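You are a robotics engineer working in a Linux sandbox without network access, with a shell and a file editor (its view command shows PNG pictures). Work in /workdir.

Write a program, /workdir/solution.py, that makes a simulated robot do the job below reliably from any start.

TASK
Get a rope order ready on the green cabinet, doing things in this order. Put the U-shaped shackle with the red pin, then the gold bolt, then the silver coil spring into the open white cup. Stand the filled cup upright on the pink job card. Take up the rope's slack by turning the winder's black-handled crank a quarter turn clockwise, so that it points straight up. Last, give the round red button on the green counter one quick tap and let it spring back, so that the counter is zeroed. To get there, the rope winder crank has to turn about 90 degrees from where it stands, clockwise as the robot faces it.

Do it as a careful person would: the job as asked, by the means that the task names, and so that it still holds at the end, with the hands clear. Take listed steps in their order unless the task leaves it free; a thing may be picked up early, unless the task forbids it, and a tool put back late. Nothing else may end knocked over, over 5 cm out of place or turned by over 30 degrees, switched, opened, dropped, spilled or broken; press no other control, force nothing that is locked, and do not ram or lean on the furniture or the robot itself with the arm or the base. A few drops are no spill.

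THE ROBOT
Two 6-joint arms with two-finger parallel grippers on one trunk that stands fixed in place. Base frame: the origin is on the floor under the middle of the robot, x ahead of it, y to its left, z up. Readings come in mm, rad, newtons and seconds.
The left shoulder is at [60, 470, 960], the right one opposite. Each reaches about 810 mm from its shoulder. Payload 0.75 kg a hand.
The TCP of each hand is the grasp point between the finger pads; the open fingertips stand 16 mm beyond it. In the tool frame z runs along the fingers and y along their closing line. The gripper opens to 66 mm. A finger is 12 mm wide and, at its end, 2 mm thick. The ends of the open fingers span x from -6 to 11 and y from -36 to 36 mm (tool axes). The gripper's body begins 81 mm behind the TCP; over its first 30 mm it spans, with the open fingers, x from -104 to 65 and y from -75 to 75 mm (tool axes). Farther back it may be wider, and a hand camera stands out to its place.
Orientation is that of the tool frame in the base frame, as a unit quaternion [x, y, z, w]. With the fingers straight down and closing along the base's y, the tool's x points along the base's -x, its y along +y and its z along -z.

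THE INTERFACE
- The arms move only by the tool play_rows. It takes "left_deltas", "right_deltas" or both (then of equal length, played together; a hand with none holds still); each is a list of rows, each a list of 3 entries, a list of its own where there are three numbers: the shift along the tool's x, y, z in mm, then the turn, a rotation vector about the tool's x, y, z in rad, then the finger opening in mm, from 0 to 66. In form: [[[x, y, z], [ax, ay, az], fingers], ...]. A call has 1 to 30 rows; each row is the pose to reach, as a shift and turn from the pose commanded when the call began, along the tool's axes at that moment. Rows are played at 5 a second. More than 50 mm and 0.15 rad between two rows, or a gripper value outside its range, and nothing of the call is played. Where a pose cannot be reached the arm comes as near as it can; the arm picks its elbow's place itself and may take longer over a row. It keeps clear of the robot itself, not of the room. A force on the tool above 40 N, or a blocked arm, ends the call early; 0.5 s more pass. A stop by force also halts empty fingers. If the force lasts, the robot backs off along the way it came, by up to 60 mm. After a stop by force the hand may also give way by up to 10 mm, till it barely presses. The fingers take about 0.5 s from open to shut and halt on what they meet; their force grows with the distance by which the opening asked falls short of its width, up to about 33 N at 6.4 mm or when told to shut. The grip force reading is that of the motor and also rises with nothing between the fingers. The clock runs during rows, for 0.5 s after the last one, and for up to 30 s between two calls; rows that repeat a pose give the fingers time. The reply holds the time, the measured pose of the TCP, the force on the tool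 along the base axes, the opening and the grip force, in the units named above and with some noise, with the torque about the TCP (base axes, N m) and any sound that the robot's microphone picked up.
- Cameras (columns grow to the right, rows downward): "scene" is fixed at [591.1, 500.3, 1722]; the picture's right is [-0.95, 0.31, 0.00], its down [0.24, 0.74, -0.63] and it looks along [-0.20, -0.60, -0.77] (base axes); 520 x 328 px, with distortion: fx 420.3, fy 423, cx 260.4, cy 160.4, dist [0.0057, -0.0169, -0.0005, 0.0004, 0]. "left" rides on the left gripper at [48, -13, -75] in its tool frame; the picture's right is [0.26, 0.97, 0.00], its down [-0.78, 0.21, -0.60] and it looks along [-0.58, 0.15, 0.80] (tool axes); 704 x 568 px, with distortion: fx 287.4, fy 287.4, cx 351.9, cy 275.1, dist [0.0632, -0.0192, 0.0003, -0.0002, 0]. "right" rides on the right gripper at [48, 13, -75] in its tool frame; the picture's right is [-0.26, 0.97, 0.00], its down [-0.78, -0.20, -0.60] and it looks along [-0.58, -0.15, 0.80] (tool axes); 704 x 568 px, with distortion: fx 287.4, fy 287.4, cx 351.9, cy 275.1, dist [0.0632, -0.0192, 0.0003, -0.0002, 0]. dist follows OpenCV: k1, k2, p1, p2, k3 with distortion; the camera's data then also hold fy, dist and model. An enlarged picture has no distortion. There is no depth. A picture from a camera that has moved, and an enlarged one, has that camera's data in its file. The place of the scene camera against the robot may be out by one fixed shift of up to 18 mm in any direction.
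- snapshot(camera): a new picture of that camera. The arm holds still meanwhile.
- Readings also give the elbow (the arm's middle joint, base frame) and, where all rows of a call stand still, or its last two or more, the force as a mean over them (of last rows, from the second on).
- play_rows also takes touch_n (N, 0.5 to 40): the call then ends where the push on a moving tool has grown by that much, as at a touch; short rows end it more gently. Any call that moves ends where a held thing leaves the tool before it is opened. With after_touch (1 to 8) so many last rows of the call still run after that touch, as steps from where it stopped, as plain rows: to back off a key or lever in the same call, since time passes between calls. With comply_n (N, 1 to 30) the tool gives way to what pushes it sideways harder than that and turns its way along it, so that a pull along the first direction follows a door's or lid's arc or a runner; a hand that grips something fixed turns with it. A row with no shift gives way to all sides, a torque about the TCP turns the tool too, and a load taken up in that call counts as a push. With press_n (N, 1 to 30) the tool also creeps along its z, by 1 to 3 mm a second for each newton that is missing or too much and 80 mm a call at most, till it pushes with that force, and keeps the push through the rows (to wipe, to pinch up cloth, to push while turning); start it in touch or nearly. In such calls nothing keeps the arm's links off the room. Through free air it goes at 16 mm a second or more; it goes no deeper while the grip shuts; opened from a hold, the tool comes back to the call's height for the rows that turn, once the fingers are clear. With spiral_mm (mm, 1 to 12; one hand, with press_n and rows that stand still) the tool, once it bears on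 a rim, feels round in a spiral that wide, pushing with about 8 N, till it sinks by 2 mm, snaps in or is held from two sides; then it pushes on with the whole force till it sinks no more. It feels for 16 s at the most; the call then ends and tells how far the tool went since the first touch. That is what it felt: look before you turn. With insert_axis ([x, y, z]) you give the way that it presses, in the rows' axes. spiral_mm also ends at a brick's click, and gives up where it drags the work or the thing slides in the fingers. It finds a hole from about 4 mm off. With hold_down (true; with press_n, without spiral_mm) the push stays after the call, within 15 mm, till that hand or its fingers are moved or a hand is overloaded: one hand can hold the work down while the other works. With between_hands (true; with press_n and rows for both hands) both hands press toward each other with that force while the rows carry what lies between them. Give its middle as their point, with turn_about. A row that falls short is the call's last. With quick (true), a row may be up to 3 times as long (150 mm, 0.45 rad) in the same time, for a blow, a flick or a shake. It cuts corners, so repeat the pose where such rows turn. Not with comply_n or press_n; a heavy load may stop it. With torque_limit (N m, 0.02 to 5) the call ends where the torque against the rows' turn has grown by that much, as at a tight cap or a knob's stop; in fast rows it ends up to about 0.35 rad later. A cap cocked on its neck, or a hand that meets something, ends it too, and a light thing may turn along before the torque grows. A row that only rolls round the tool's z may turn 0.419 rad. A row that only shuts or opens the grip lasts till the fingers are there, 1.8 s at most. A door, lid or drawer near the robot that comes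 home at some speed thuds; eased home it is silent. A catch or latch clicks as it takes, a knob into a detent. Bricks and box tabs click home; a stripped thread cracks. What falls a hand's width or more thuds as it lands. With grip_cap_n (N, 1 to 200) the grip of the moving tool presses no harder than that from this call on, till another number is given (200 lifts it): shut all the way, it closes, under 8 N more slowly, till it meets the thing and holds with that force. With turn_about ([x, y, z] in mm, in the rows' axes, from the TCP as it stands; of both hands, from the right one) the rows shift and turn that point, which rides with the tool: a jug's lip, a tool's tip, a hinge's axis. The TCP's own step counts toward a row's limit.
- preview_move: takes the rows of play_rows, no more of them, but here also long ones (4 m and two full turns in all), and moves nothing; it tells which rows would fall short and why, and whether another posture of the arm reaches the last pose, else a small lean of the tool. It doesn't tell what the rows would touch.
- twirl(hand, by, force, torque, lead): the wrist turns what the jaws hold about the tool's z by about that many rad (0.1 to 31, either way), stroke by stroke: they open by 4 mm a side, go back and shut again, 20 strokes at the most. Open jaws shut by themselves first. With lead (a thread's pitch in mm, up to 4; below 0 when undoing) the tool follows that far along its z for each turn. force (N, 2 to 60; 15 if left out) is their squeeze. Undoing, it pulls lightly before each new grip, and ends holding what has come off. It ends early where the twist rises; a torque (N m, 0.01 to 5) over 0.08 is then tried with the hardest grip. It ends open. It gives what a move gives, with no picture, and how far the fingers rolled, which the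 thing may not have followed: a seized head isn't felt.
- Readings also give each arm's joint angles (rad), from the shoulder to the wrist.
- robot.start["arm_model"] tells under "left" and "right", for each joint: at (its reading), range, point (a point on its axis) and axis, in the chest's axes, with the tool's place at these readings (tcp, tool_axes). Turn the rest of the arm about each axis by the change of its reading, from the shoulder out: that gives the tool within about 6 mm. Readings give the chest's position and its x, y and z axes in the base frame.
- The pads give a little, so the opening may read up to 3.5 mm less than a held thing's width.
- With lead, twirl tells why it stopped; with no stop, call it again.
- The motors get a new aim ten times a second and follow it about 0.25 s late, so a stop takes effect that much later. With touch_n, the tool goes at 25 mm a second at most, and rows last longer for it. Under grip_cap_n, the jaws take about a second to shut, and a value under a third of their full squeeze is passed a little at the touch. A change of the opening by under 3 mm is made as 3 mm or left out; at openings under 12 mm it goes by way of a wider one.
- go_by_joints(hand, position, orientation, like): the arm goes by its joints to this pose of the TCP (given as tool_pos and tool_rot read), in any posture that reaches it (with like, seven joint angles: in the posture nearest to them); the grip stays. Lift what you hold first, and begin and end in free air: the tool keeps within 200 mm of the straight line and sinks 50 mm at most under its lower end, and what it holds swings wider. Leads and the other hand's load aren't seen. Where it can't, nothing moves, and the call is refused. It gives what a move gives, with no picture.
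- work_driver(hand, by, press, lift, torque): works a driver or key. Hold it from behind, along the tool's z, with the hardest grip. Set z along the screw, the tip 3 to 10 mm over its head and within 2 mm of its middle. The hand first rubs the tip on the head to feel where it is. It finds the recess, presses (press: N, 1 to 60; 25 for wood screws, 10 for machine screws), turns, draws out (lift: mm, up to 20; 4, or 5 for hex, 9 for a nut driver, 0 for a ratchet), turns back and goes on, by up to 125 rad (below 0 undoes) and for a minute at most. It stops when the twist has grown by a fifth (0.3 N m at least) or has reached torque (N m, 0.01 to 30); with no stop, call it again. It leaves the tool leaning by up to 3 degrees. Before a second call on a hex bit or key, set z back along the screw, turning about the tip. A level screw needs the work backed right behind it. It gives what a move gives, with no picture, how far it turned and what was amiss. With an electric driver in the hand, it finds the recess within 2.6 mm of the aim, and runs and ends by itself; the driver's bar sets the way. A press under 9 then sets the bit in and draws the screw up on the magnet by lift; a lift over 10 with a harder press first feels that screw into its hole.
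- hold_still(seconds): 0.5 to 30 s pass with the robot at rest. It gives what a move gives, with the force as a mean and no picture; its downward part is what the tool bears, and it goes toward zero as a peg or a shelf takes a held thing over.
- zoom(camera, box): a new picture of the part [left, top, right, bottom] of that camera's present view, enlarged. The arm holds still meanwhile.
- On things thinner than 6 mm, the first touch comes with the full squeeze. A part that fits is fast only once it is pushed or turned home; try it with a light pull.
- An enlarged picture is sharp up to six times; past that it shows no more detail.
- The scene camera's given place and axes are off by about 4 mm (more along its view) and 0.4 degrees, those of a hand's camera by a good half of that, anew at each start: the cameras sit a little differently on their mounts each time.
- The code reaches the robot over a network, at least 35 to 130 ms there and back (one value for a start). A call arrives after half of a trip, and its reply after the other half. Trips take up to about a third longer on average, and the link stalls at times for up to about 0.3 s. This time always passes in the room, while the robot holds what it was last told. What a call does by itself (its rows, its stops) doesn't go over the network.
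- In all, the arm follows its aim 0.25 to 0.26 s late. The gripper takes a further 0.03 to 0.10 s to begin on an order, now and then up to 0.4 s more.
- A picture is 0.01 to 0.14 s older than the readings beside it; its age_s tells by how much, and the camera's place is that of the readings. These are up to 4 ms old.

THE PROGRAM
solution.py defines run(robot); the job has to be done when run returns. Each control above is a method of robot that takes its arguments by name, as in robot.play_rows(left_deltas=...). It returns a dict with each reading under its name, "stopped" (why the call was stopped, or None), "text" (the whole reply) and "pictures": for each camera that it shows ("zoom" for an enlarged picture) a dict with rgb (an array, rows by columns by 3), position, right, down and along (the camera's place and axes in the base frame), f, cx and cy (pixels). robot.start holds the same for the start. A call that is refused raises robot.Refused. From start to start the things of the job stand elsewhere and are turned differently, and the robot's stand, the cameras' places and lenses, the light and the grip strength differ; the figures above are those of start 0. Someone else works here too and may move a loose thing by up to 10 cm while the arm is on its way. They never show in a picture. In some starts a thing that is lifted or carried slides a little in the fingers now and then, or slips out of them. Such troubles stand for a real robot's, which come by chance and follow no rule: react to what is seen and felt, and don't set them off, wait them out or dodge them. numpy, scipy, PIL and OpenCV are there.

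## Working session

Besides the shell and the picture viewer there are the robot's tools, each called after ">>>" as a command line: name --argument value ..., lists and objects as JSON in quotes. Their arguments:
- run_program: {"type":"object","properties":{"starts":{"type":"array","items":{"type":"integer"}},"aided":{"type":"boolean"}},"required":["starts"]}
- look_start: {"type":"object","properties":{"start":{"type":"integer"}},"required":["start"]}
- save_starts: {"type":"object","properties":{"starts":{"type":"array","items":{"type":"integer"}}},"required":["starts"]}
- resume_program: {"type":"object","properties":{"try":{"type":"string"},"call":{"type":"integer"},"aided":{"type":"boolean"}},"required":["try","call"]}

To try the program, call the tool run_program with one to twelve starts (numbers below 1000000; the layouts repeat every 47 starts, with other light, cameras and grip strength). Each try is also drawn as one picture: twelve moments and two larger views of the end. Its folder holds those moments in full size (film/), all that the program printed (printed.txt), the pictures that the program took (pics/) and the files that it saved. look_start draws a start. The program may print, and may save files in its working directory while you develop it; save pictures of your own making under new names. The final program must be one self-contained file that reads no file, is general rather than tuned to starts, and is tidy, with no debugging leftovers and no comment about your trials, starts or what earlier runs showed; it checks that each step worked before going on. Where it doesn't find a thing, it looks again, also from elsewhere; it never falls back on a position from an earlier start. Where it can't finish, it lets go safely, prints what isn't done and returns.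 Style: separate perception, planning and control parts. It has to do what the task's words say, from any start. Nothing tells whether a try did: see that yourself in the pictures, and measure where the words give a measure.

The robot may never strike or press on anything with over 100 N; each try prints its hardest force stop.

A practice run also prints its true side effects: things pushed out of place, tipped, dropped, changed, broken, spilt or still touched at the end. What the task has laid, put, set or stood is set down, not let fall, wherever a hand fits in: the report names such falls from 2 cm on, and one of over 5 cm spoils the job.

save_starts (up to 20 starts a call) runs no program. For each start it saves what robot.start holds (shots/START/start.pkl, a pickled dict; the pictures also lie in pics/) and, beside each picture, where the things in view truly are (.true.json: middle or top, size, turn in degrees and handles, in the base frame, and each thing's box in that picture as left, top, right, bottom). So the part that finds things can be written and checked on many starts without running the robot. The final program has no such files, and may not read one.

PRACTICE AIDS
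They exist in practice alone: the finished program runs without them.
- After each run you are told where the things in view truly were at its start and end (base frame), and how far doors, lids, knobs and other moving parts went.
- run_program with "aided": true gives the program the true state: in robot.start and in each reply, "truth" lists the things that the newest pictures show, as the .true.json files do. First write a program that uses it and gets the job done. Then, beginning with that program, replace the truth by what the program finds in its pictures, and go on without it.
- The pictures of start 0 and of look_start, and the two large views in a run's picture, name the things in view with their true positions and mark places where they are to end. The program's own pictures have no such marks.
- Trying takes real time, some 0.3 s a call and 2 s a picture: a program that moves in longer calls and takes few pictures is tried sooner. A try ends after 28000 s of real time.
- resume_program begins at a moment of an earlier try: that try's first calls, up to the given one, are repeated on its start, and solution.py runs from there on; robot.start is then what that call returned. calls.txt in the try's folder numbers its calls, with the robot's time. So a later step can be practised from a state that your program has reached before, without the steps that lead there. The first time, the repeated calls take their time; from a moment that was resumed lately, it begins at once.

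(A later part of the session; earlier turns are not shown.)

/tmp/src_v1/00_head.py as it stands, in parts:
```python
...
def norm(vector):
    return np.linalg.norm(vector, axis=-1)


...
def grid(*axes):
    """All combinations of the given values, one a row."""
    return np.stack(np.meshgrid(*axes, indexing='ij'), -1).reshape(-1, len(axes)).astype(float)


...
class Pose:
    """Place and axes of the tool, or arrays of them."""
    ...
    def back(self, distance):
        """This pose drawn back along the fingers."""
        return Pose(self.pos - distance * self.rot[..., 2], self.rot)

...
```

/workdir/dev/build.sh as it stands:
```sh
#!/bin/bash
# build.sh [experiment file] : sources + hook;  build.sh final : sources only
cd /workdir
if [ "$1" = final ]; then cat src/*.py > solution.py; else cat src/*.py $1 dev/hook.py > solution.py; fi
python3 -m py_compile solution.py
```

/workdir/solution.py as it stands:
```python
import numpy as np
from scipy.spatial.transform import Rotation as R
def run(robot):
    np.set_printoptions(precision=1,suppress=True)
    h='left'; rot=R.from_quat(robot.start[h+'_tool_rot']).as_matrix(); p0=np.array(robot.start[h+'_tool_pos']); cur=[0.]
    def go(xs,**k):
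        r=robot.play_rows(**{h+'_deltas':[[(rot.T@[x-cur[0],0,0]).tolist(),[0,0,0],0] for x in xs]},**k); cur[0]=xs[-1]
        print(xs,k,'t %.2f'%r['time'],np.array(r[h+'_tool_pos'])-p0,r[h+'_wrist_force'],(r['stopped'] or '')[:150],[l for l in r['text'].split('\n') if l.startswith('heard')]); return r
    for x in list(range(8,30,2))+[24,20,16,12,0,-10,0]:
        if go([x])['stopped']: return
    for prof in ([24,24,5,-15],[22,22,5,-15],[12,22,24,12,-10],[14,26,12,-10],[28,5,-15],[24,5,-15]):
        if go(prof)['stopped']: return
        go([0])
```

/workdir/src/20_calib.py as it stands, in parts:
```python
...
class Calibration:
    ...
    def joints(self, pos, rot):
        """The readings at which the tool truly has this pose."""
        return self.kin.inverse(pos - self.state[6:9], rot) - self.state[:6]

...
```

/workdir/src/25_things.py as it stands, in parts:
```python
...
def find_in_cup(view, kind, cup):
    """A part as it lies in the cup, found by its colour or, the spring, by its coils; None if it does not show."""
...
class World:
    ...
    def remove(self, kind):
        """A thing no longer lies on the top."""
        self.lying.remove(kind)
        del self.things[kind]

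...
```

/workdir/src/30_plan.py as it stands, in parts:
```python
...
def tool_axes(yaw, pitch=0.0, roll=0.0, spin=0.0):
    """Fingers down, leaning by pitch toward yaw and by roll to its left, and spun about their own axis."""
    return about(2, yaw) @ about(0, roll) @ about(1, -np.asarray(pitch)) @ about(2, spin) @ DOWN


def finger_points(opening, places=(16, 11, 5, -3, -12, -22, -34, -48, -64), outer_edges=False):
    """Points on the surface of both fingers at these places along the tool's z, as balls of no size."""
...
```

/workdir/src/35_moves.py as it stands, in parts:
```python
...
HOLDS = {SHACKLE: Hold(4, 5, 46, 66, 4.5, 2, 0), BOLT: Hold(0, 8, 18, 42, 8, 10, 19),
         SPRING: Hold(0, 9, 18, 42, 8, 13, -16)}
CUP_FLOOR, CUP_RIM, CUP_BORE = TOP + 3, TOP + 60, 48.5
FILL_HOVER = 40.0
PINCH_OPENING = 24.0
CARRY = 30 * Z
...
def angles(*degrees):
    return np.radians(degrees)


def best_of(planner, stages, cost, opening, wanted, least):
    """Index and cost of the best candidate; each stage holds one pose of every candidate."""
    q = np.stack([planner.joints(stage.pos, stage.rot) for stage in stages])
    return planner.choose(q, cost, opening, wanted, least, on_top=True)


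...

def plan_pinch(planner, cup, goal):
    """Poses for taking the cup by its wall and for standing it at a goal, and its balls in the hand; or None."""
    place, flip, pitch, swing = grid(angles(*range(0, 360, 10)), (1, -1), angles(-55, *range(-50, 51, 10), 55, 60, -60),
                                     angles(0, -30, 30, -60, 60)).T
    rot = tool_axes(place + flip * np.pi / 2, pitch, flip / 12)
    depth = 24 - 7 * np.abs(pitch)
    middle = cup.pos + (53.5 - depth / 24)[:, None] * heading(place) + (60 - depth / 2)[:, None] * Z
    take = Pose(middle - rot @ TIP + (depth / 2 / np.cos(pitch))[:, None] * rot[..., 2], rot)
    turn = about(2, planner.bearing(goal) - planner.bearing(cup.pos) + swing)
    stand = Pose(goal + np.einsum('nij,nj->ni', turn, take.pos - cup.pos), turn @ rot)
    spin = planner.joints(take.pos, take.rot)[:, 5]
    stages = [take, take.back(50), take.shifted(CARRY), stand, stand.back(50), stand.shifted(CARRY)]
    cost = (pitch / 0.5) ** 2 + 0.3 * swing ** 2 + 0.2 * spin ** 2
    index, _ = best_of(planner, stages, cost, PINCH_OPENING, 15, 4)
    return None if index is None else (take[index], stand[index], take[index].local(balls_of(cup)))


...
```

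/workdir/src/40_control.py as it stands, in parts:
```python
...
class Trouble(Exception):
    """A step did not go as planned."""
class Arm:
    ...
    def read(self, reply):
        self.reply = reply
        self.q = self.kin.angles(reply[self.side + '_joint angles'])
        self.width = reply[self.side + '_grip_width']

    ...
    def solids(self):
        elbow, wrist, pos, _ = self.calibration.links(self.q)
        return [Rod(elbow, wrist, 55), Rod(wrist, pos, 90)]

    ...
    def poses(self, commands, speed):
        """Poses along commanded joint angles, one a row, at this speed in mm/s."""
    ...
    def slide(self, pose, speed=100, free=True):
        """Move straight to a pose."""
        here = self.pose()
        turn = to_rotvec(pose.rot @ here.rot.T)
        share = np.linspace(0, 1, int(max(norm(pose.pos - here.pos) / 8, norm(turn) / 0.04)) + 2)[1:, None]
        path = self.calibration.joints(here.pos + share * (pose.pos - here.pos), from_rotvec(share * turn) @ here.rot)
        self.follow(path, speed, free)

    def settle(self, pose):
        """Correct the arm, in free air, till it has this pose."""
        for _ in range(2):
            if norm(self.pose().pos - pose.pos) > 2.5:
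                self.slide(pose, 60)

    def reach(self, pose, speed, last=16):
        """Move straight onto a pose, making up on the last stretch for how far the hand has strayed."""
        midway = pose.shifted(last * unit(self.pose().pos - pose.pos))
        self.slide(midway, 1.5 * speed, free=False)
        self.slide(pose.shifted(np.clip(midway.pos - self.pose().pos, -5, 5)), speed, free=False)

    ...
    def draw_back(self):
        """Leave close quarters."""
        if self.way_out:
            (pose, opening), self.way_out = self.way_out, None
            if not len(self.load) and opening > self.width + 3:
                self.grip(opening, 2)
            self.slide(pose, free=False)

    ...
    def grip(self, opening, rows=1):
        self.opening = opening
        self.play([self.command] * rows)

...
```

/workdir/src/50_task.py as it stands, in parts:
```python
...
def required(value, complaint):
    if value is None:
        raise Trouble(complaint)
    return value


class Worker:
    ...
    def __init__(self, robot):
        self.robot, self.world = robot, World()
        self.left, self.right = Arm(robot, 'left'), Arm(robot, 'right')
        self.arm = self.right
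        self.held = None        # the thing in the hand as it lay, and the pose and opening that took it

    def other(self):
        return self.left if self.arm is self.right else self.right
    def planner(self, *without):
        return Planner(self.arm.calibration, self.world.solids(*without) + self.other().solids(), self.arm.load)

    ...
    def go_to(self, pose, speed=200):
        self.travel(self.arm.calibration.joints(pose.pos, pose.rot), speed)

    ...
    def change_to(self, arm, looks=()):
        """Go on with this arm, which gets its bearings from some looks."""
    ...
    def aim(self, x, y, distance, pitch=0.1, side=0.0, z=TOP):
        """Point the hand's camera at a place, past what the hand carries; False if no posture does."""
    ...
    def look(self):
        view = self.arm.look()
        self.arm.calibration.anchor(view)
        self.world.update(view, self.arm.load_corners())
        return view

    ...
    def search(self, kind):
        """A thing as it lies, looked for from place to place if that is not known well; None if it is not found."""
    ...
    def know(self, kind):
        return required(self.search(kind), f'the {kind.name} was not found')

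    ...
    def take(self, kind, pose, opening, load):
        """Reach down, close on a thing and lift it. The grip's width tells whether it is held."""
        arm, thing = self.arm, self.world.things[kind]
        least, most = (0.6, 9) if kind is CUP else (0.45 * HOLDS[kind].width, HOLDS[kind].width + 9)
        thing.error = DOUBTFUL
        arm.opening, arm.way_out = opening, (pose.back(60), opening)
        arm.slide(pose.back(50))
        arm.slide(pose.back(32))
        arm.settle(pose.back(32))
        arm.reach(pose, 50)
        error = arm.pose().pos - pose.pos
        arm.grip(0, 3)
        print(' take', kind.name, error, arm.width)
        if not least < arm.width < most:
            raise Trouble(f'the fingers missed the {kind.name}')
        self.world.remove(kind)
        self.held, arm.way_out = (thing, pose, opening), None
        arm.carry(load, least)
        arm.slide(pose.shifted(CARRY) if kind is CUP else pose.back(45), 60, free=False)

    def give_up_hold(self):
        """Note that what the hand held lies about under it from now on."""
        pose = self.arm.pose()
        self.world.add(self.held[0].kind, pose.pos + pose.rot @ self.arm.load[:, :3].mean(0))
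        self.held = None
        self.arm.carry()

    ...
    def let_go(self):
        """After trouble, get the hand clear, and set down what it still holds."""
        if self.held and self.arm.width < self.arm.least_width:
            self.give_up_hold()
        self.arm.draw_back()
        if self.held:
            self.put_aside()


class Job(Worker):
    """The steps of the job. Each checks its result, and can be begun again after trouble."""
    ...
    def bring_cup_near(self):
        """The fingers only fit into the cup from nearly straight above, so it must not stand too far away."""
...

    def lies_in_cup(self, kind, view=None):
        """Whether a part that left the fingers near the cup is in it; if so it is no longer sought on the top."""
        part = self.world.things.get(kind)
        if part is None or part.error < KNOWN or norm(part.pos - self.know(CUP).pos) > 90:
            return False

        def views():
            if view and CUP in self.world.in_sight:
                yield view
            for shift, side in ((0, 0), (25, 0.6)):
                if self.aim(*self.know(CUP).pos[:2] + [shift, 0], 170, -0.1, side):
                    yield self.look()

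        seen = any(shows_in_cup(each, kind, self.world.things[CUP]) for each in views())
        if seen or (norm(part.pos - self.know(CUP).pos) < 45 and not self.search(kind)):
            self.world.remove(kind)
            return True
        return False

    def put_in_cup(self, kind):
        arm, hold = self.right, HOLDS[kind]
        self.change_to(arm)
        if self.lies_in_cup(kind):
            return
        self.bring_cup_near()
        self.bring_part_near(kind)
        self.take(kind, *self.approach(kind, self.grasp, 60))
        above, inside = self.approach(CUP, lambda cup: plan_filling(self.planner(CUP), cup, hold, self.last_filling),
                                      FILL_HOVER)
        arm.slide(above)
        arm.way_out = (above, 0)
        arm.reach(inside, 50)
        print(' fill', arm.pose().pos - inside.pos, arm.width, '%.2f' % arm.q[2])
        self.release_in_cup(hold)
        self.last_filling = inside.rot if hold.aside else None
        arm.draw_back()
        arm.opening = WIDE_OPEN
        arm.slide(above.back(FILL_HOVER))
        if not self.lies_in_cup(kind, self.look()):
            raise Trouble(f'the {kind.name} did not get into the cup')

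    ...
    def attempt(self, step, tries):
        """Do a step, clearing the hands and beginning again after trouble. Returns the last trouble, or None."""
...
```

```bash
cd /workdir; cat src/20_calib.py
```

```text
# ======================================================================================
# Perception: pictures, and where the cameras truly are
# ======================================================================================
class View:
    """An undistorted picture with the pose of its camera."""
    TOP_TINT = np.array([-0.04, -0.20, np.log(165)])

    def __init__(self, picture):
        self.f, self.centre = picture['f'], np.array([picture['cx'], picture['cy']])
        lens = np.array([[self.f, 0, picture['cx']], [0, picture.get('fy', self.f), picture['cy']], [0, 0, 1]])
        ideal = np.array([[self.f, 0, picture['cx']], [0, self.f, picture['cy']], [0, 0, 1]])
        raw = np.ascontiguousarray(picture['rgb'][..., :3], np.uint8)
        self.size = raw.shape[1::-1]
        maps = cv2.initUndistortRectifyMap(lens, np.array(picture.get('dist', np.zeros(5)), float), None,
                                           ideal, self.size, cv2.CV_32FC1)
        self.rgb = cv2.remap(raw, *maps, cv2.INTER_LINEAR, borderMode=cv2.BORDER_REPLICATE).astype(np.float32)
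        self.valid = (maps[0] > 1) & (maps[0] < self.size[0] - 2) & (maps[1] > 1) & (maps[1] < self.size[1] - 2)
        self.pos = np.array(picture['position'], float)
        self.rot = Rotation.from_matrix(np.array([picture[k] for k in ('right', 'down', 'along')]).T).as_matrix()
        self.tint = None

    def project(self, points):
        """Pixels of points (..., 3); those behind the camera land far outside the picture."""
        local = (points - self.pos) @ self.rot
        return np.clip(local[..., :2] / np.maximum(local[..., 2:], 0.5) * self.f + self.centre, -2e4, 2e4)

    def rays(self, pixels):
        flat = (pixels - self.centre) / self.f
        return unit(np.concatenate([flat, np.ones(flat.shape[:-1] + (1,))], -1)) @ self.rot.T

    def sample(self, image, pixels):
        """Values of an image at pixels (rows, columns, 2), zero outside it."""
        return cv2.remap(image.astype(np.float32, copy=False), pixels.astype(np.float32), None, cv2.INTER_LINEAR)

    def cover(self, bodies, margin):
        """Mask of the pixels that convex bodies, each given by its corners, hide."""
        mask = np.zeros(self.valid.shape, np.uint8)
        for corners in bodies:
            depth = (corners - self.pos) @ self.rot[:, 2] - 5
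            front, back = depth > 0, depth <= 0
            if front.any():
                share = (depth[front, None] / (depth[front, None] - depth[back]))[..., None]
                cut = corners[front, None] + share * (corners[back] - corners[front, None])
                pixels = self.project(np.vstack([corners[front], cut.reshape(-1, 3)]))
                cv2.fillConvexPoly(mask, cv2.convexHull(pixels.astype(np.int32)), 1)
        return cv2.dilate(mask, np.ones((2 * margin + 1,) * 2, np.uint8)) > 0

    def hide_fingers(self, pos, rot, opening):
        bodies = [np.vstack([finger_corners(a, side, opening), finger_corners(b, side, opening)]) @ rot.T + pos
                  for side in (1, -1) for a, b in zip(FINGER, FINGER[1:])]
        self.valid &= ~self.cover(bodies, 14)

    def balance(self, region, usual=None):
        """Set tint: each pixel's log red/green, log blue/green and log brightness against the cabinet's top.

        The top's own three values are sought in a region, near the usual ones if there are any, and returned.
        """
        log = np.log(cv2.GaussianBlur(self.rgb, (0, 0), 0.8) + 4)
        tint = np.dstack([log[..., 0] - log[..., 1], log[..., 2] - log[..., 1], log[..., 1]])
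        some = tint[region & self.valid][::5]
        some = some[some[:, 2] > np.log(70)]
        table = self.TOP_TINT if usual is None else usual
        for width in (0.11, 0.08, 0.06, 0.04) if usual is None else (0.05, 0.04):
            near = some[norm(some[:, :2] - table[:2]) < width]
            if len(near) > 300:
                table = np.median(near, 0)
        self.tint = (tint - table).astype(np.float32)
        return table

    def table_green(self):
        red, blue, light = np.moveaxis(self.tint, -1, 0)
        return (np.hypot(red / 0.07, blue / 0.09) < 1) & (light > -0.9) & (light < 0.4)


def squared_up(view, covariance):
    """The camera's true axes, and their covariance, from lines: furniture and walls run along the base axes."""
    grey = cv2.cvtColor(view.rgb, cv2.COLOR_RGB2GRAY).astype(np.uint8)
    found = cv2.createLineSegmentDetector(cv2.LSD_REFINE_STD, 0.8, 0.6, 1.0).detect(grey)[0]
    ends = np.zeros((0, 2, 2)) if found is None else found.reshape(-1, 2, 2).astype(float)
    ends = ends[norm(ends[:, 1] - ends[:, 0]) > 18]
    if not len(ends):
        return view.rot, np.eye(3)
    red, green, blue = np.moveaxis(view.rgb, -1, 0)
    card = ndimage.binary_dilation((red > 1.2 * green) & (blue > green) & (red > 110), iterations=5)
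    along = ends[:, :1] + np.linspace(0, 1, 9)[:, None] * (ends[:, 1:] - ends[:, :1])
    ends = ends[view.sample(view.valid & ~card, along).mean(1) > 0.7]
    rays, length = view.rays(ends), norm(ends[:, 1] - ends[:, 0])
    normals, sigma = unit(np.cross(rays[:, 0], rays[:, 1])), np.hypot(0.5 / length, 0.002)
    levers = np.sqrt(np.maximum(1 - unit(rays.sum(1)) ** 2, 0.03))

    whitened = grid(*[np.linspace(-3, 3, 19)] * 3)
    turns, blur = whitened @ np.linalg.cholesky(covariance).T, np.sqrt(np.trace(covariance) / 3) / 5
    score = -2 * (whitened ** 2).sum(1)
    for normal, lever, width, votes in zip(normals, levers, np.hypot(sigma, blur), np.sqrt(length)):
        score += votes * np.exp(-0.5 * (np.abs((normal + np.cross(turns, normal)) / lever).min(1) / width) ** 2)

    turn, each = from_rotvec(turns[score.argmax()]), np.arange(len(normals))
    for slack in (1, 0.6, 0.3, 0.15, 0, 0, 0):
        turned = normals @ turn.T
        axis = np.abs(turned / levers).argmin(1)
        angle, rows = (turned / levers)[each, axis], np.cross(turned, np.eye(3)[axis]) / levers[each, axis, None]
        width = np.hypot(sigma, slack * blur)
        weight = 1 / width ** 2 / (1 + (angle / (2 * width)) ** 2) ** 2
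        information = rows.T @ (weight[:, None] * rows) + np.eye(3) * 10
        turn = from_rotvec(-np.linalg.solve(information + np.linalg.inv(covariance), rows.T @ (weight * angle))) @ turn
    return turn @ view.rot, np.linalg.inv(information)


# Borders of the cabinet's green top: axis across, place, side where the green is, extent, what stands there.
BORDERS = [
    (1, CABINET.low[1], 1, (-165, 215), None),
    (1, CABINET.high[1], -1, (-165, 215), None),
    (0, CABINET.high[0], -1, (-435, 315), None),
    (0, PLATE.low[0], -1, (-98, 268), PLATE),
    (1, FLANGES.low[1], -1, (-17, 157), FLANGES),
    (1, FLANGES.high[1], 1, (-17, 157), FLANGES),
]


def strongest_steps(view, pixels, across, inside, usable, reach):
    """For each pixel, how far along `across` the nearest sharp step into the mask `inside` lies (nan: none)."""
    offsets = np.arange(-60, 61)
    strips = pixels[:, None] + offsets[:, None] * across[:, None]
    ahead, behind = [ndimage.correlate1d(view.sample(inside, strips), k / k.sum(), mode='nearest')
                     for k in (1.0 * (np.arange(-8, 9) > 3), 1.0 * (np.arange(-6, 7) < 0))]
    step = norm(ndimage.gaussian_filter1d(view.sample(view.rgb, strips), 1.0, axis=1, order=1))
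    good = ((step == ndimage.maximum_filter1d(step, 7)) & (step > 3) & (ahead > 0.75) & (behind < 0.25)
            & (ndimage.minimum_filter1d(view.sample(usable, strips), 15) > 0.99) & (np.abs(offsets) < reach[:, None]))
    best = np.where(good, np.abs(offsets), 99).argmin(1).clip(1, len(offsets) - 2)
    each = np.arange(len(pixels))
    before, top, after = (step[each, best + k] for k in (-1, 0, 1))
    place = offsets[best] + 0.5 * (before - after) / np.minimum(before - 2 * top + after, -1e-6)
    return np.where(good[each, best], place, np.nan)


def border_marks(view, doubt):
    """Marks on the borders of the top, sought within `doubt` mm of where they should show.

    A mark is a point and a direction of a known line, and a pixel at which that line is seen.
    """
    green = view.table_green().astype(np.float32)
    usable = (view.valid & ~view.cover([s.outline() for s in WINDER], 6)).astype(np.float32)
    marks = []
    for axis, place, side, extent, solid in BORDERS:
        from_green = (view.pos[axis] - place) * side > 0
        points = np.zeros((int(np.ptp(extent) / 3), 3))
        points[:, axis], points[:, 1 - axis] = place, np.linspace(*extent, len(points))
        points[:, 2] = TOP if from_green or not solid else solid.high[2]
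        way = np.cross(np.eye(3)[axis] * side, Z)
        points = points[(view.sample(usable, view.project(points)[None])[0] > 0.99) & (norm(points - view.pos) < 560)]
        if len(points) < 12 or not (from_green or solid):
            continue
        pixels = view.project(points)
        along = unit(view.project(points + way) - pixels)
        across = np.c_[along[:, 1], -along[:, 0]]
        scale = view.f / ((points - view.pos) @ view.rot[:, 2])
        found = strongest_steps(view, pixels, across, green, usable, 3 + doubt * scale) / scale
        agree = np.abs(found[:, None] - found) < 1.2
        run = (pixels - pixels[0]) @ along[0]
        chosen = agree[agree.sum(1).argmax()]
        for _ in range(3):
            if chosen.sum() >= 12:
                line = np.polyval(np.polyfit(run[chosen], (found * scale)[chosen], 1), run)
                chosen = np.abs(found * scale - line) < 1.0
        if chosen.sum() >= max(12, 0.5 * np.isfinite(found).sum()):
            ends = np.flatnonzero(chosen)[[chosen.sum() // 6, -1 - chosen.sum() // 6]]
            marks += [(points[i], way, pixels[i] + line[i] * across[i]) for i in ends]
    return marks


def button_marks(view, doubt):
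    """Marks through the red button, if it shows whole."""
    body = Rod(BUTTON, BUTTON + 12 * X, 8)
    if (body.middle - view.pos) @ view.rot[:, 2] < 50 or view.pos[0] > BUTTON[0] - 30:
        return []
    expected = cv2.moments(cv2.convexHull(view.project(body.outline()).astype(np.float32)))
    centre = np.array([expected['m10'], expected['m01']]) / expected['m00']
    _, labels, stats, centres = cv2.connectedComponentsWithStats((view.tint[..., 0] > 0.55).astype(np.uint8))
    edge = np.unique(labels[ndimage.binary_dilation(~view.valid, iterations=2)])
    for label in np.argsort(norm(centres - centre)):
        near = norm(centres[label] - centre) < (doubt + 3) * view.f / norm(body.middle - view.pos)
        if near and label not in edge and 0.75 < stats[label, cv2.CC_STAT_AREA] / expected['m00'] < 1.3:
            pixel = view.project(body.middle) + centres[label] - centre
            return [(body.middle, Y, pixel), (body.middle, Z, pixel)]
    return []


def fingertip_marks(view, pos, rot, opening):
    """Marks through the corners of the fingertips, in the tool frame; the tool is at pos, rot for the view."""
    marks, dark = [], np.log(view.rgb.max(2) + 20)
    for side in (1, -1):
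        outline = np.array([TIP_CORNER, TIP_CORNER - 12 * X, TIP_CORNER + [7, 15, -36]]) + opening / 2 * Y
        outline[:, 1] *= side
        corner, *edges = view.project(outline @ rot.T + pos)
        first, second = unit(np.array(edges) - corner)
        share = grid(*[np.arange(-12, 13)] * 2)[:, ::-1] @ np.linalg.inv([first, second])
        wedge = 1 / (1 + np.exp(2 * share.min(1).reshape(25, 25).astype(np.float32)))
        left, top = corner.astype(int) - 34
        match = cv2.matchTemplate(dark[top:top + 69, left:left + 69], wedge, cv2.TM_CCOEFF_NORMED)
        match = cv2.resize(match, None, fx=5, fy=5, interpolation=cv2.INTER_CUBIC)
        _, best, _, place = cv2.minMaxLoc(match)
        if best > 0.93:
            pixel = (np.array(place) - 2) / 5 + [left + 12, top + 12]
            marks += [(outline[0], X, pixel), (outline[0], Y, pixel)]
    return marks


def find_station(views):
    """Rough place of the station in the base frame, from the outline of the green top."""
    cell = 5.0
    xs, ys = np.arange(0, 1000, cell), np.arange(-950, 800, cell)
    cells = grid(xs, ys, [TOP]).reshape(len(xs), len(ys), 3)
    tx, ty = np.arange(-170, 261, cell), np.arange(-480, 361, cell)
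    places = grid(tx, ty, [TOP]).reshape(len(tx), len(ty), 3)
    free = (CABINET.distance(places) <= 0) & (FLANGES.distance(places) > 0)
    template = np.where(free, np.exp(-ndimage.distance_transform_edt(free) * cell / 25), -1.5).astype(np.float32)
    score = 0
    for view in views:
        pixels = view.project(cells)
        view.balance(view.cover([grid((200, 800), (-700, 550), [TOP])], 0))
        green = view.sample(view.table_green() & view.valid, pixels)
        score = score + cv2.matchTemplate(green, template, cv2.TM_CCORR)
    i, j = np.unravel_index(score.argmax(), score.shape)
    return np.array([xs[i] - tx[0] - 8, ys[j] - ty[0], 0.0])


class Calibration:
    """Turns an arm's readings into true poses in the station frame, learning from every picture.

    Unknowns: six joint offsets, the shift to the station frame, the camera's shift and turn on its mount.
    """
    SPREAD = np.r_[np.radians([0.8, 0.4, 0.4, 3, 3, 3]), 15, 15, 4, 2.5, 2.5, 2.5, np.radians([0.25] * 3)]

    def __init__(self, kin, q, view):
        self.kin = kin
        pos, rot = kin.forward(q)
        self.mount = (rot.T @ (view.pos - pos), rot.T @ view.rot)
        self.expected, self.state = np.zeros((2, len(self.SPREAD)))
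        self.covariance = np.diag(self.SPREAD ** 2)
        self.postures, self.axes, self.marks, self.tops = [], [], [], []

    def start_at(self, station):
        """Set the station's rough place in the base frame."""
        self.expected[6:9] = self.state[6:9] = -station

    def shoulder(self):
        return self.kin.shoulder + self.state[6:9]

    def links(self, q):
        elbow, wrist, pos, rot = self.kin.links(q + self.state[:6])
        return elbow + self.state[6:9], wrist + self.state[6:9], pos + self.state[6:9], rot

    def tool(self, q):
        return self.links(q)[2:]

    def joints(self, pos, rot):
        """The readings at which the tool truly has this pose."""
        return self.kin.inverse(pos - self.state[6:9], rot) - self.state[:6]

    def camera(self, q, states):
        """Camera poses (states, postures, ...). The tool frame stands in as one more, last posture."""
        pos, rot = self.kin.forward(q + states[:, None, :6])
        pos = np.concatenate([pos + states[:, None, 6:9], np.zeros_like(pos[:, :1])], 1)
        rot = np.concatenate([rot, np.broadcast_to(np.eye(3), rot[:, :1].shape)], 1)
        return (pos + np.einsum('spij,sj->spi', rot, self.mount[0] + states[:, 9:12]),
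                rot @ (from_rotvec(states[:, 12:]) @ self.mount[1])[:, None])

    def nudged(self):
        """The state, and then the state with each unknown changed a little."""
        return self.state + np.vstack([np.zeros_like(self.SPREAD), np.diag(self.SPREAD) * 1e-4])

    def place(self, view):
        """Give a view its camera's pose and the doubt in it; returns the covariance of its shift and turn."""
        pos, rot = (a[:, 0] for a in self.camera(view.q[None], self.nudged()))
        view.pos, view.rot = pos[0], rot[0]
        rows = np.c_[pos[1:] - pos[0], to_rotvec(rot[1:] @ rot[0].T)].T / self.SPREAD * 1e4
        covariance = rows @ self.covariance @ rows.T
        view.doubt = np.sqrt(np.linalg.eigvalsh(covariance[:3, :3])[-1])
        return covariance

    def level(self, picture, opening):
        """Learn from the fingertips and the straight lines in a picture of this arm's camera; returns its view."""
        view = View(picture)
        rot = view.rot @ self.mount[1].T
        pos = view.pos - rot @ self.mount[0]
        view.q, view.number = self.kin.inverse(pos, rot), len(self.postures)
        view.hide_fingers(pos, rot, opening)
        if opening > 60:
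            self.add_marks(view, -1, fingertip_marks(view, pos, rot, opening))
        axes, covariance = squared_up(view, self.place(view)[3:, 3:] + np.eye(3) * np.radians(0.5) ** 2)
        self.postures.append(view.q)
        self.axes.append((axes, np.linalg.cholesky(np.linalg.inv(covariance + np.eye(3) * np.radians(0.12) ** 2)).T))
        self.solve()
        self.place(view)
        return view

    def anchor(self, view):
        """Learn from the station's borders and button in a levelled view."""
        self.place(view)
        top = view.cover([CABINET.outline()[1::2]], 0) & ~view.cover([PLATE.outline(), FLANGES.outline()], 3)
        self.tops.append(view.balance(top, np.median(self.tops, 0) if len(self.tops) > 2 else None))
        view.marks = border_marks(view, 6 + 3 * view.doubt) + button_marks(view, 6 + 3 * view.doubt)
        self.add_marks(view, view.number, view.marks)
        self.solve()
        self.place(view)

    def add_marks(self, view, posture, marks):
        for point, way, pixel in marks:
            sigma = 1.5 / view.f if posture < 0 else np.hypot(0.6 / view.f, 0.8 / norm(point - view.pos))
            self.marks.append((posture, point, way, view.rays(pixel) @ view.rot, sigma))

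    def misfits(self, states):
        """How far all that was seen is from what these states predict, in standard deviations."""
        pos, rot = self.camera(np.array(self.postures), states)
        axes, whiten = map(np.array, zip(*self.axes))
        turns = to_rotvec((axes @ np.swapaxes(rot[:, :-1], -1, -2)).reshape(-1, 3, 3)).reshape(len(states), -1, 3)
        misfits = np.einsum('pij,spj->spi', whiten, turns).reshape(len(states), -1)
        if not self.marks:
            return misfits
        posture, point, way, ray, sigma = map(np.array, zip(*self.marks))
        normal = unit(np.cross(point - pos[:, posture], way))
        return np.c_[misfits, np.einsum('smi,smij,mj->sm', normal, rot[:, posture], ray) / sigma]

    def solve(self):
        for tolerance in (30, 15, 8, 5, 3, 2.5, 2.5):
            misfits = self.misfits(self.nudged())
            rows, weight = (misfits[1:] - misfits[0]).T * 1e4, 1 / (1 + (misfits[0] / tolerance) ** 2) ** 2
            covariance = np.linalg.inv(rows.T @ (weight[:, None] * rows) + np.eye(len(self.state)))
            pull = rows.T @ (weight * misfits[0]) + (self.state - self.expected) / self.SPREAD
            self.state = self.state - self.SPREAD * (covariance @ pull)
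        self.covariance = covariance * np.outer(self.SPREAD, self.SPREAD)
```

```bash
cd /workdir; python3 - <<'E'
import re
p='src/35_moves.py'; s=open(p).read()
s=s.replace('''def plan_pinch(planner, cup, goal):''','''def plan_retake(planner, cup, part):
    """A pose and an opening for taking a part that lies in the cup by one of its rods, or None."""
    rods = part.solids()
    rod, share, flip, skew, pitch, roll = grid(range(len(rods)), (0, -0.4, 0.4), (0, np.pi), angles(0, -15, 15),
                                               angles(*range(-24, 25, 8)), angles(*range(-20, 21, 5))).T
    middle, axis, half = (np.array([getattr(r, name) for r in rods])[rod.astype(int)] for name in ('middle', 'axis', 'half'))
    opening = 2 * rods[-1].radius + 13
    rot = tool_axes(np.arctan2(axis[:, 1], axis[:, 0]) + flip + skew, pitch, roll)
    pos = middle + (share * half)[:, None] * axis - rot @ (TIP - 6 * Z)
    points = np.einsum('nij,kj->nki', rot, finger_points(opening, np.arange(16, -66, -2), outer_edges=True)[:, :3])
    pos[:, 2] = np.maximum(pos[:, 2], CUP_FLOOR - 2 - points[..., 2].min(1))
    points += pos[:, None]
    out = np.where(points[..., 2] < CUP_RIM + 2, norm((points - cup.pos)[..., :2]), 0).max(1)
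    cost = ((pitch / 0.5) ** 2 + (roll / 0.25) ** 2 + (skew / 0.3) ** 2 + share ** 2 + (np.maximum(out - 45, 0) / 3) ** 2
            + 0.15 * planner.joints(pos, rot)[:, 5] ** 2)
    poses, planner.solids = Pose(pos, rot), planner.solids + rods
    index, _ = best_of(planner, [poses, poses.back(RETAKE_HOVER)], np.where(out < CUP_BORE + 3, cost, np.inf), opening, 5, 1)
    print('   retake', None if index is None else (rod[index], share[index], np.degrees([skew[index], pitch[index], roll[index]]), out[index]))
    return None if index is None else (poses[index], opening)


def plan_pinch(planner, cup, goal):''')
s=s.replace("FILL_HOVER = 40.0\n","FILL_HOVER, RETAKE_HOVER = 40.0, 85.0\n")
open(p,'w').write(s)

p='src/50_task.py'; s=open(p).read()
s=s.replace('''        self.held = None        # the thing in the hand as it lay, and the pose and opening that took it
''','''        self.held = None        # the thing in the hand as it lay, and the pose and opening that took it
        self.fallen = None      # the kind of thing that slipped out of the fingers, till it is taken up again
''')
s=s.replace('''        self.held, arm.way_out = (thing, pose, opening), None
''','''        self.held, self.fallen, arm.way_out = (thing, pose, opening), None, None
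''')
s=s.replace('''        if self.held and self.arm.width < self.arm.least_width:
            self.give_up_hold()
''','''        if self.held and self.arm.width < self.arm.least_width:
            self.fallen = self.held[0].kind
            self.give_up_hold()
''')
old=s[s.index("    def lies_in_cup("):s.index("        self.bring_cup_near()\n")]
new='''    def see_in_cup(self, kind, view=None):
        """A part as it lies in the cup, seen in the given view or in new ones; or None."""
        def views():
            if view and CUP in self.world.in_sight:
                yield view
            for shift, side in ((0, 0), (25, 0.6)):
                if self.aim(*self.know(CUP).pos[:2] + [shift, 0], 170, -0.1, side):
                    yield self.look()

        return next(filter(None, (find_in_cup(each, kind, self.world.things[CUP]) for each in views())), None)

    def lies_in_cup(self, kind, view=None):
        """Whether a part that left the fingers near the cup is in it; if so it is no longer sought on the top."""
        part = self.world.things.get(kind)
        if part is None or part.error < KNOWN or norm(part.pos - self.know(CUP).pos) > 90:
            return False
        if self.see_in_cup(kind, view) or (norm(part.pos - self.know(CUP).pos) < 45 and not self.search(kind)):
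            self.world.remove(kind)
            return True
        return False

    def lay_anew(self, kind):
        """Take up a part that fell into the cup, and lay it down there."""
        part = required(self.see_in_cup(kind), f'the {kind.name} does not show in the cup')
        arm, plan = self.arm, plan_retake(self.planner(CUP), self.world.things[CUP], part)
        pose, opening = required(plan, f'the fingers do not fit beside the {kind.name}')
        self.go_to(pose.back(RETAKE_HOVER))
        arm.opening, arm.way_out = opening, (pose.back(RETAKE_HOVER), opening)
        arm.slide(pose.back(55))
        arm.settle(pose.back(55))
        arm.reach(pose, 40)
        error = arm.pose().pos - pose.pos
        arm.grip(0, 3)
        bottom, w = arm.pose(), arm.width
        arm.slide(pose.back(22), 50, free=False)
        print(' anew', kind.name, error, w, arm.width)
        if arm.width < 4:
            raise Trouble(f'the fingers missed the {kind.name}')
        arm.slide(bottom.back(2), 30, free=False)
        arm.draw_back()

    def put_in_cup(self, kind):
        self.change_to(self.right)
        if not self.lies_in_cup(kind):
            self.fill(kind)
        if self.fallen is kind:
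            self.attempt(lambda: self.lay_anew(kind), 3)

    def fill(self, kind):
        arm, hold = self.right, HOLDS[kind]
'''
s=s.replace(old,new)
open(p,'w').write(s)
E
cat > dev/x_anew.py <<'E'

_fill=Job.fill
def _f(self,kind):
    _fill(self,kind); self.fallen=kind
Job.fill=_f
E
dev/build.sh dev/x_anew.py && echo ok
```

```text
ok
```

>>> run_program --starts '[3,5,6]'

```text
start 3: the program ran to its end; ended at 266 s after 201 calls; force stops 0; side effects: none; picture: runs/021_start3/film.png
truly, at the start (base frame, mm): shackle middle [386.0, -195.0, 885.0], turned -24.0 degrees; stain cup middle [631.0, -183.0, 910.0], turned 167.0 degrees; hex bolt middle [369.0, -311.0, 891.0], turned 79.0 degrees; coil spring middle [430.0, -55.0, 889.0], turned 157.0 degrees; index card middle [557.0, -359.0, 881.0], turned -112.0 degrees; rope winder crank middle [584.0, 12.0, 1050.0], turned to 90.0 degrees (shut 0.0, open 360.0); counter reset button middle [511.0, 195.0, 935.0], slid to -0.0 (shut 0.0, open 6.0); rope reel middle [630.0, 200.0, 1180.0], turned to 55.8 degrees (shut 0.0, open 360.0); stock spares drawer middle [462.0, -293.0, 778.0], slid to 0.0 (shut 0.0, open 288.0); stock drivers drawer middle [462.0, -50.0, 778.0], slid to 0.0 (shut 0.0, open 288.0); screwdriver middle [497.0, -101.0, 746.0], turned 21.0 degrees; carburetor middle [417.0, -348.0, 763.0], turned -84.0 degrees; stock pliers drawer middle [462.0, 193.0, 778.0], slid to 0.0 (shut 0.0, open 288.0); screwdriver middle [461.0, 44.0, 746.0], turned 0.0 degrees
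truly, at the end (base frame, mm): shackle middle [566.0, -349.0, 892.0], turned 9.0 degrees; stain cup middle [562.0, -356.0, 912.0], turned 169.0 degrees; hex bolt middle [563.0, -340.0, 908.0], turned -3.0 degrees; coil spring middle [571.0, -382.0, 896.0], turned -159.0 degrees; index card middle [559.0, -358.0, 881.0], turned -112.0 degrees; rope winder crank middle [584.0, 10.0, 1052.0], turned to 178.5 degrees (shut 0.0, open 360.0); counter reset button middle [511.0, 195.0, 935.0], slid to -0.0 (shut 0.0, open 6.0); hex nut middle [456.0, -612.0, 886.0], turned -81.0 degrees; hex nut middle [420.0, -650.0, 886.0], turned -108.0 degrees; rope reel middle [630.0, 200.0, 1180.0], turned to 110.7 degrees (shut 0.0, open 360.0); stock spares drawer middle [462.0, -293.0, 778.0], slid to 0.0 (shut 0.0, open 288.0); organizer m4 drawer middle [646.0, -557.0, 1229.0], slid to -0.0 (shut 0.0, open 116.0); stock pliers drawer middle [462.0, 193.0, 778.0], slid to 0.0 (shut 0.0, open 288.0); hex nut middle [460.0, -678.0, 886.0], turned -70.0 degrees; nut bin middle [600.0, -600.0, 917.0], turned -90.0 degrees; organizer 5/16 drawer middle [646.0, -557.0, 1295.0], slid to 0.0 (shut 0.0, open 116.0)
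truly, parts that move: rope winder crank turns from 0 (shut) to 360 (open) degrees: 90 at the start, 89.3 to 178.5 on the way, 178.5 at the end; counter reset button slides from 0 (shut) to 6 (open) mm: -0 at the start, -0 to -0 on the way, -0 at the end; rope reel turns from 0 (shut) to 360 (open) degrees: 55.8 at the start, 55.4 to 110.7 on the way, 110.7 at the end; stock spares drawer slides from 0 (shut) to 288 (open) mm: 0 at the start, 0 to 0 on the way, 0 at the end; stock drivers drawer slides from 0 (shut) to 288 (open) mm: 0 at the start, 0 to 0 on the way, 0 at the end; stock pliers drawer slides from 0 (shut) to 288 (open) mm: 0 at the start, 0 to 0 on the way, 0 at the end; organizer m4 drawer slides from 0 (shut) to 116 (open) mm: -0 at the start, -0 to -0 on the way, -0 at the end; organizer 5/16 drawer slides from 0 (shut) to 116 (open) mm: 0 at the start, 0 to 0 on the way, 0 at the end
 take cup [ 0.6  1.  -0.3] 4.6
 take shackle [-0.6 -0.1  0.7] 46.5
 fill [-0.8  1.4 -1.7] 45.5 1.10
   in cup shackle 473.0
   in cup shackle 152.25
   retake (np.float64(2.0), np.float64(0.4), array([ 0.,  8., 10.]), np.float64(45.286745261849504))
 anew shackle [ 3.1  0.  12.9] 0.0 0.0
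Trouble: the fingers missed the shackle
   in cup shackle 470.0
   retake (np.float64(1.0), np.float64(0.0), array([  0.,   8., -10.]), np.float64(44.81717017367186))
 anew shackle [ 1.   1.3 14. ] 0.0 0.0
Trouble: the fingers missed the shackle
   in cup shackle 507.75
   retake (np.float64(2.0), np.float64(0.0), array([ 0.,  8., 10.]), np.float64(45.56412595141045))
 anew shackle [ 1.7  0.1 13.8] 0.0 0.0
Trouble: the fingers missed the shackle
 take bolt [-0.  -0.3  1.1] 18.2
 fill [1.3 1.  5. ] 18.2 1.19
   in cup bolt 725.0
   in cup bolt 674.75
   retake (np.float64(0.0), np.float64(-0.4), array([ 0., 16., 15.]), np.float64(47.99551958324629))
 anew bolt [ 0.4 -0.4  4.2] 18.5 18.2
 take spring [ 1.5  0.1 -0.1] 18.2
 fill [ 0.5 -1.3  0.8] 18.2 1.27
   in cup spring 0.70 710.75
   in cup spring 0.58 429.0
   retake (np.float64(0.0), np.float64(0.0), array([  0.,  16., -10.]), np.float64(48.026744317088514))
 anew spring [2.  0.4 9.3] 18.8 18.5
 card [ -8. 153.   0.] [0. 0. 0.]
 take cup [2.  1.2 4.1] 3.6
 card [3.9 1.7 0. ] [0. 0. 0.]
   crank -1.0 0.74
 wound [90.  88.7] [-12.1, 23.3, -2.1]
   crank 86.67701195623273 0.72
   [call 196: heard: click]
 tap 1 True 2

start 5: the program ran to its end; ended at 303 s after 241 calls; force stops 0; side effects: none; picture: runs/021_start5/film.png
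truly, at the start (base frame, mm): shackle middle [401.0, -323.0, 885.0], turned 138.0 degrees; stain cup middle [564.0, -143.0, 910.0], turned 13.0 degrees; hex bolt middle [375.0, -214.0, 891.0], turned 178.0 degrees; coil spring middle [364.0, -104.0, 889.0], turned 69.0 degrees; index card middle [529.0, -335.0, 881.0], turned 122.0 degrees; rope winder crank middle [534.0, 12.0, 1050.0], turned to 90.0 degrees (shut 0.0, open 360.0); counter reset button middle [461.0, 195.0, 935.0], slid to -0.0 (shut 0.0, open 6.0); rope reel middle [580.0, 200.0, 1180.0], turned to 55.8 degrees (shut 0.0, open 360.0); stock drivers drawer middle [412.0, -50.0, 778.0], slid to 0.0 (shut 0.0, open 288.0); stock spares drawer middle [412.0, -293.0, 778.0], slid to 0.0 (shut 0.0, open 288.0); stock pliers drawer middle [412.0, 193.0, 778.0], slid to 0.0 (shut 0.0, open 288.0); new oil filter middle [648.0, -300.0, 918.0], turned -90.0 degrees
truly, at the end (base frame, mm): shackle middle [534.0, -331.0, 892.0], turned 174.0 degrees; stain cup middle [538.0, -336.0, 912.0], turned -19.0 degrees; hex bolt middle [539.0, -319.0, 908.0], turned 166.0 degrees; coil spring middle [530.0, -363.0, 898.0], turned -16.0 degrees; index card middle [533.0, -328.0, 881.0], turned 121.0 degrees; rope winder crank middle [534.0, 10.0, 1052.0], turned to 179.7 degrees (shut 0.0, open 360.0); counter reset button middle [461.0, 195.0, 935.0], slid to -0.0 (shut 0.0, open 6.0); rope reel middle [580.0, 200.0, 1180.0], turned to 111.4 degrees (shut 0.0, open 360.0); stock spares drawer middle [412.0, -293.0, 778.0], slid to 0.0 (shut 0.0, open 288.0); hex nut middle [406.0, -612.0, 886.0], turned -81.0 degrees; hex nut middle [370.0, -650.0, 886.0], turned -108.0 degrees; stock pliers drawer middle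 [412.0, 193.0, 778.0], slid to 0.0 (shut 0.0, open 288.0); organizer m4 drawer middle [596.0, -557.0, 1229.0], slid to -0.0 (shut 0.0, open 116.0); hex nut middle [410.0, -678.0, 886.0], turned -70.0 degrees; nut bin middle [550.0, -600.0, 917.0], turned -90.0 degrees; organizer 5/16 drawer middle [596.0, -557.0, 1295.0], slid to 0.0 (shut 0.0, open 116.0)
truly, parts that move: rope winder crank turns from 0 (shut) to 360 (open) degrees: 90 at the start, 89.1 to 179.7 on the way, 179.7 at the end; counter reset button slides from 0 (shut) to 6 (open) mm: -0 at the start, -0 to -0 on the way, -0 at the end; rope reel turns from 0 (shut) to 360 (open) degrees: 55.8 at the start, 55.2 to 111.4 on the way, 111.4 at the end; stock drivers drawer slides from 0 (shut) to 288 (open) mm: 0 at the start, 0 to 0 on the way, 0 at the end; stock spares drawer slides from 0 (shut) to 288 (open) mm: 0 at the start, 0 to 0 on the way, 0 at the end; stock pliers drawer slides from 0 (shut) to 288 (open) mm: 0 at the start, 0 to 0 on the way, 0 at the end; organizer m4 drawer slides from 0 (shut) to 116 (open) mm: -0 at the start, -0 to -0 on the way, -0 at the end; organizer 5/16 drawer slides from 0 (shut) to 116 (open) mm: 0 at the start, 0 to 0 on the way, 0 at the end
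 take cup [2.4 0.8 2.6] 2.2
 take shackle [0.8 0.7 1.4] 46.5
   [call 39 stopped: stopped in row 9 (right hand): the held thing left the tool; the commanded pose is now the measured one]
Trouble: what was held slipped out of the fingers
   in cup shackle 0.0
   in cup shackle 0.0
 take cup [1.  0.7 2.9] 4.5
 take shackle [0.6 0.1 3.2] 46.8
 fill [ 1.2 -3.   0.3] 46.8 1.10
 wedged 49.6 51.3
   in cup shackle 581.25
   in cup shackle 604.75
   retake (np.float64(1.0), np.float64(0.0), array([ 0.,  8., 15.]), np.float64(44.310415996565986))
 anew shackle [ 3.1 -2.4 14. ] 0.0 0.0
Trouble: the fingers missed the shackle
   in cup shackle 614.25
   retake (np.float64(1.0), np.float64(0.4), array([ 0.,  8., 15.]), np.float64(45.35580731821426))
 anew shackle [ 3.3 -1.7 12.9] 0.0 0.0
Trouble: the fingers missed the shackle
   in cup shackle 608.5
   retake (np.float64(1.0), np.float64(0.0), array([ 0.,  8., 15.]), np.float64(45.6795635318701))
 anew shackle [ 2.5 -0.1 13.1] 0.0 0.0
Trouble: the fingers missed the shackle
 take bolt [0.3 1.7 1. ] 18.3
 fill [1.5 0.3 0.7] 18.3 1.12
   in cup bolt 773.75
   in cup bolt 799.0
   retake (np.float64(0.0), np.float64(0.0), array([ 0.,  8., 20.]), np.float64(45.759067202799834))
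 anew bolt [1.  1.5 5.9] 18.3 18.3
 take spring [-0.3  0.5  0.8] 17.9
 fill [-0.7  1.6 -0.5] 17.9 1.06
   in cup spring 0.73 736.0
   in cup spring 0.69 685.25
   retake (np.float64(0.0), np.float64(0.0), array([  0.,  16., -10.]), np.float64(46.28828358793159))
 anew spring [ 0.3  0.7 10.6] 18.1 18.1
 card [ -4.5 182.5   0. ] [0. 0. 0.]
 take cup [1.1 0.9 0.3] 2.0
 card [ 8. -3.  0.] [0. 0. 0.]
   crank 0.0 0.78
 wound [90.  89.3] [-7.2, 22.5, -0.7]
   crank 89.30469205127325 0.73
   [call 236: heard: click]
 tap 1 True 2

start 6: the program ran to its end; ended at 295 s after 232 calls; force stops 0; side effects: none; picture: runs/021_start6/film.png
truly, at the start (base frame, mm): shackle middle [358.0, -218.0, 885.0], turned 113.0 degrees; stain cup middle [624.0, -17.0, 910.0], turned 154.0 degrees; hex bolt middle [331.0, -64.0, 891.0], turned -5.0 degrees; coil spring middle [422.0, -17.0, 889.0], turned 104.0 degrees; index card middle [477.0, -225.0, 881.0], turned -35.0 degrees; rope winder crank middle [534.0, 162.0, 1050.0], turned to 90.0 degrees (shut 0.0, open 360.0); counter reset button middle [461.0, 345.0, 935.0], slid to -0.0 (shut 0.0, open 6.0); rope reel middle [580.0, 350.0, 1180.0], turned to 55.8 degrees (shut 0.0, open 360.0); stock spares drawer middle [412.0, -143.0, 778.0], slid to 0.0 (shut 0.0, open 288.0); stock pliers drawer middle [412.0, 343.0, 778.0], slid to 0.0 (shut 0.0, open 288.0); stock drivers drawer middle [412.0, 100.0, 778.0], slid to 0.0 (shut 0.0, open 288.0); new oil filter middle [600.0, -194.0, 917.0], turned -90.0 degrees
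truly, at the end (base frame, mm): shackle middle [485.0, -217.0, 892.0], turned 28.0 degrees; stain cup middle [475.0, -221.0, 912.0], turned 152.0 degrees; hex bolt middle [464.0, -201.0, 908.0], turned 37.0 degrees; coil spring middle [484.0, -238.0, 907.0], turned 29.0 degrees; index card middle [477.0, -225.0, 881.0], turned -35.0 degrees; rope winder crank middle [534.0, 160.0, 1052.0], turned to 180.0 degrees (shut 0.0, open 360.0); counter reset button middle [461.0, 345.0, 935.0], slid to -0.0 (shut 0.0, open 6.0); rope reel middle [580.0, 350.0, 1180.0], turned to 111.6 degrees (shut 0.0, open 360.0); hex nut middle [406.0, -462.0, 886.0], turned -81.0 degrees; hex nut middle [370.0, -500.0, 886.0], turned -108.0 degrees; stock spares drawer middle [412.0, -143.0, 778.0], slid to 0.0 (shut 0.0, open 288.0); new oil filter middle [600.0, -194.0, 917.0], turned -90.0 degrees; stock pliers drawer middle [412.0, 343.0, 778.0], slid to 0.0 (shut 0.0, open 288.0); hex nut middle [410.0, -528.0, 886.0], turned -70.0 degrees; nut bin middle [550.0, -450.0, 917.0], turned -90.0 degrees; stock bits drawer middle [412.0, -457.0, 778.0], slid to 0.0 (shut 0.0, open 288.0)
truly, parts that move: rope winder crank turns from 0 (shut) to 360 (open) degrees: 90 at the start, 90 to 180 on the way, 180 at the end; counter reset button slides from 0 (shut) to 6 (open) mm: -0 at the start, -0 to -0 on the way, -0 at the end; rope reel turns from 0 (shut) to 360 (open) degrees: 55.8 at the start, 55.8 to 111.6 on the way, 111.6 at the end; stock spares drawer slides from 0 (shut) to 288 (open) mm: 0 at the start, 0 to 0 on the way, 0 at the end; stock pliers drawer slides from 0 (shut) to 288 (open) mm: 0 at the start, 0 to 0 on the way, 0 at the end; stock drivers drawer slides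 from 0 (shut) to 288 (open) mm: 0 at the start, 0 to 0 on the way, 0 at the end; stock bits drawer slides from 0 (shut) to 288 (open) mm: 0 at the start, 0 to 0 on the way, 0 at the end; stock brushes drawer slides from 0 (shut) to 288 (open) mm: 0 at the start, 0 to 0 on the way, 0 at the end
 take cup [0.4 1.6 0.1] 5.4
 take shackle [-0.5 -0.1  1.3] 45.9
 fill [ 0.4 -0.3  0.4] 45.9 1.07
   in cup shackle 576.5
   in cup shackle 600.5
   retake (np.float64(2.0), np.float64(0.4), array([ 0., 16., 10.]), np.float64(46.36749056368113))
 anew shackle [ 3.5  2.6 14. ] 0.0 0.0
Trouble: the fingers missed the shackle
   in cup shackle 614.0
   retake (np.float64(1.0), np.float64(0.4), array([  0.,  16., -10.]), np.float64(46.503991252033984))
 anew shackle [ 0.8  3.4 13.5] 0.0 0.0
Trouble: the fingers missed the shackle
   in cup shackle 637.5
   retake (np.float64(2.0), np.float64(0.4), array([ 0., 16., 10.]), np.float64(43.60708119516758))
 anew shackle [ 4.3  1.5 13.2] 0.0 0.0
Trouble: the fingers missed the shackle
 take cup [-0.6  0.  -0.7] 2.0
 take bolt [-0.3 -1.1 -0.6] 18.4
 fill [ 0.8 -0.6  1.9] 18.4 1.70
   in cup bolt 719.0
   in cup bolt 567.75
   retake (np.float64(0.0), np.float64(0.0), array([ 0.,  8., 15.]), np.float64(45.59140295815346))
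 anew bolt [ 1.5 -1.   3.3] 18.4 18.4
 take spring [-0.2 -1.  -0.3] 18.0
 fill [-0.8 -0.2 -0.5] 18.0 1.72
   in cup spring 0.74 758.25
   in cup spring 0.72 563.75
   retake (np.float64(0.0), np.float64(0.0), array([  0.,   8., -15.]), np.float64(45.17784884054058))
 anew spring [ 2.4 -2.   3.2] 19.0 19.0
 card [-105.5   86.5    0. ] [0. 0. 0.]
 take cup [ 1.2 -0.9  0. ] 2.0
 card [-2.  5.  0.] [0. 0. 0.]
   crank 0.0 0.65
 wound [90. 89.] [-5.3, 10.9, 0.5]
   crank 90.04602640124898 0.65
   [call 227: heard: click]
 tap 1 True 2
```

```bash
cd /workdir; cat dev/calls.py | head -30; cat dev/pics.py; grep -n "snapshot" runs/021_start3/calls.txt | head -20
```

```text
from off import *
run=sys.argv[1]; a,b=int(sys.argv[2]),int(sys.argv[3]); h=sys.argv[4] if len(sys.argv)>4 else 'right'
np.set_printoptions(precision=1)
L=pickle.load(open('/workdir/runs/%s/log.pkl'%run,'rb'))
for n,name,k,r in L:
    if a<=n<=b:
        if 'time' not in r: print(n,name); continue
        d=k.get(h+'_deltas')
        print(n,name[:4],'%.1f'%r['time'],len(d) if d else '',np.array(d[-1][0]) if d else '','%.0f'%d[-1][2] if d else '',{x:y for x,y in k.items() if x in('touch_n','quick')} or '','p',np.array(r[h+'_tool_pos']),'F',np.array(r[h+'_wrist_force']),'w',r[h+'_grip_width'],'q3 %.2f'%r[h+'_joint angles'][3],(r['stopped'] or '')[:int(os.environ.get('W',400))])
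from off import *
F=files(sys.argv[1]); sel=eval(sys.argv[2]); cols=int(sys.argv[3]) if len(sys.argv)>3 else 4; w=int(sys.argv[4]) if len(sys.argv)>4 else 352
sel=[n for n in F if n in sel]
sheet([cv2.imread(F[n]) for n in sel],'../view/a.png',cols,w,['call %d'%n for n in sel]); print(sel)
6:6 7.0 s snapshot
9:9 9.7 s snapshot
12:12 13.4 s snapshot
15:15 17.4 s snapshot
29:29 35.1 s snapshot
32:32 38.9 s snapshot
41:41 50.2 s snapshot
49:49 60.4 s snapshot
52:52 62.7 s snapshot
63:63 78.1 s snapshot
74:74 91.7 s snapshot
87:87 108.8 s snapshot
96:96 120.3 s snapshot
104:104 129.9 s snapshot
107:107 132.5 s snapshot
120:120 150.9 s snapshot
130:130 163.0 s snapshot
138:138 172.6 s snapshot
141:141 175.4 s snapshot
153:153 194.1 s snapshot
```

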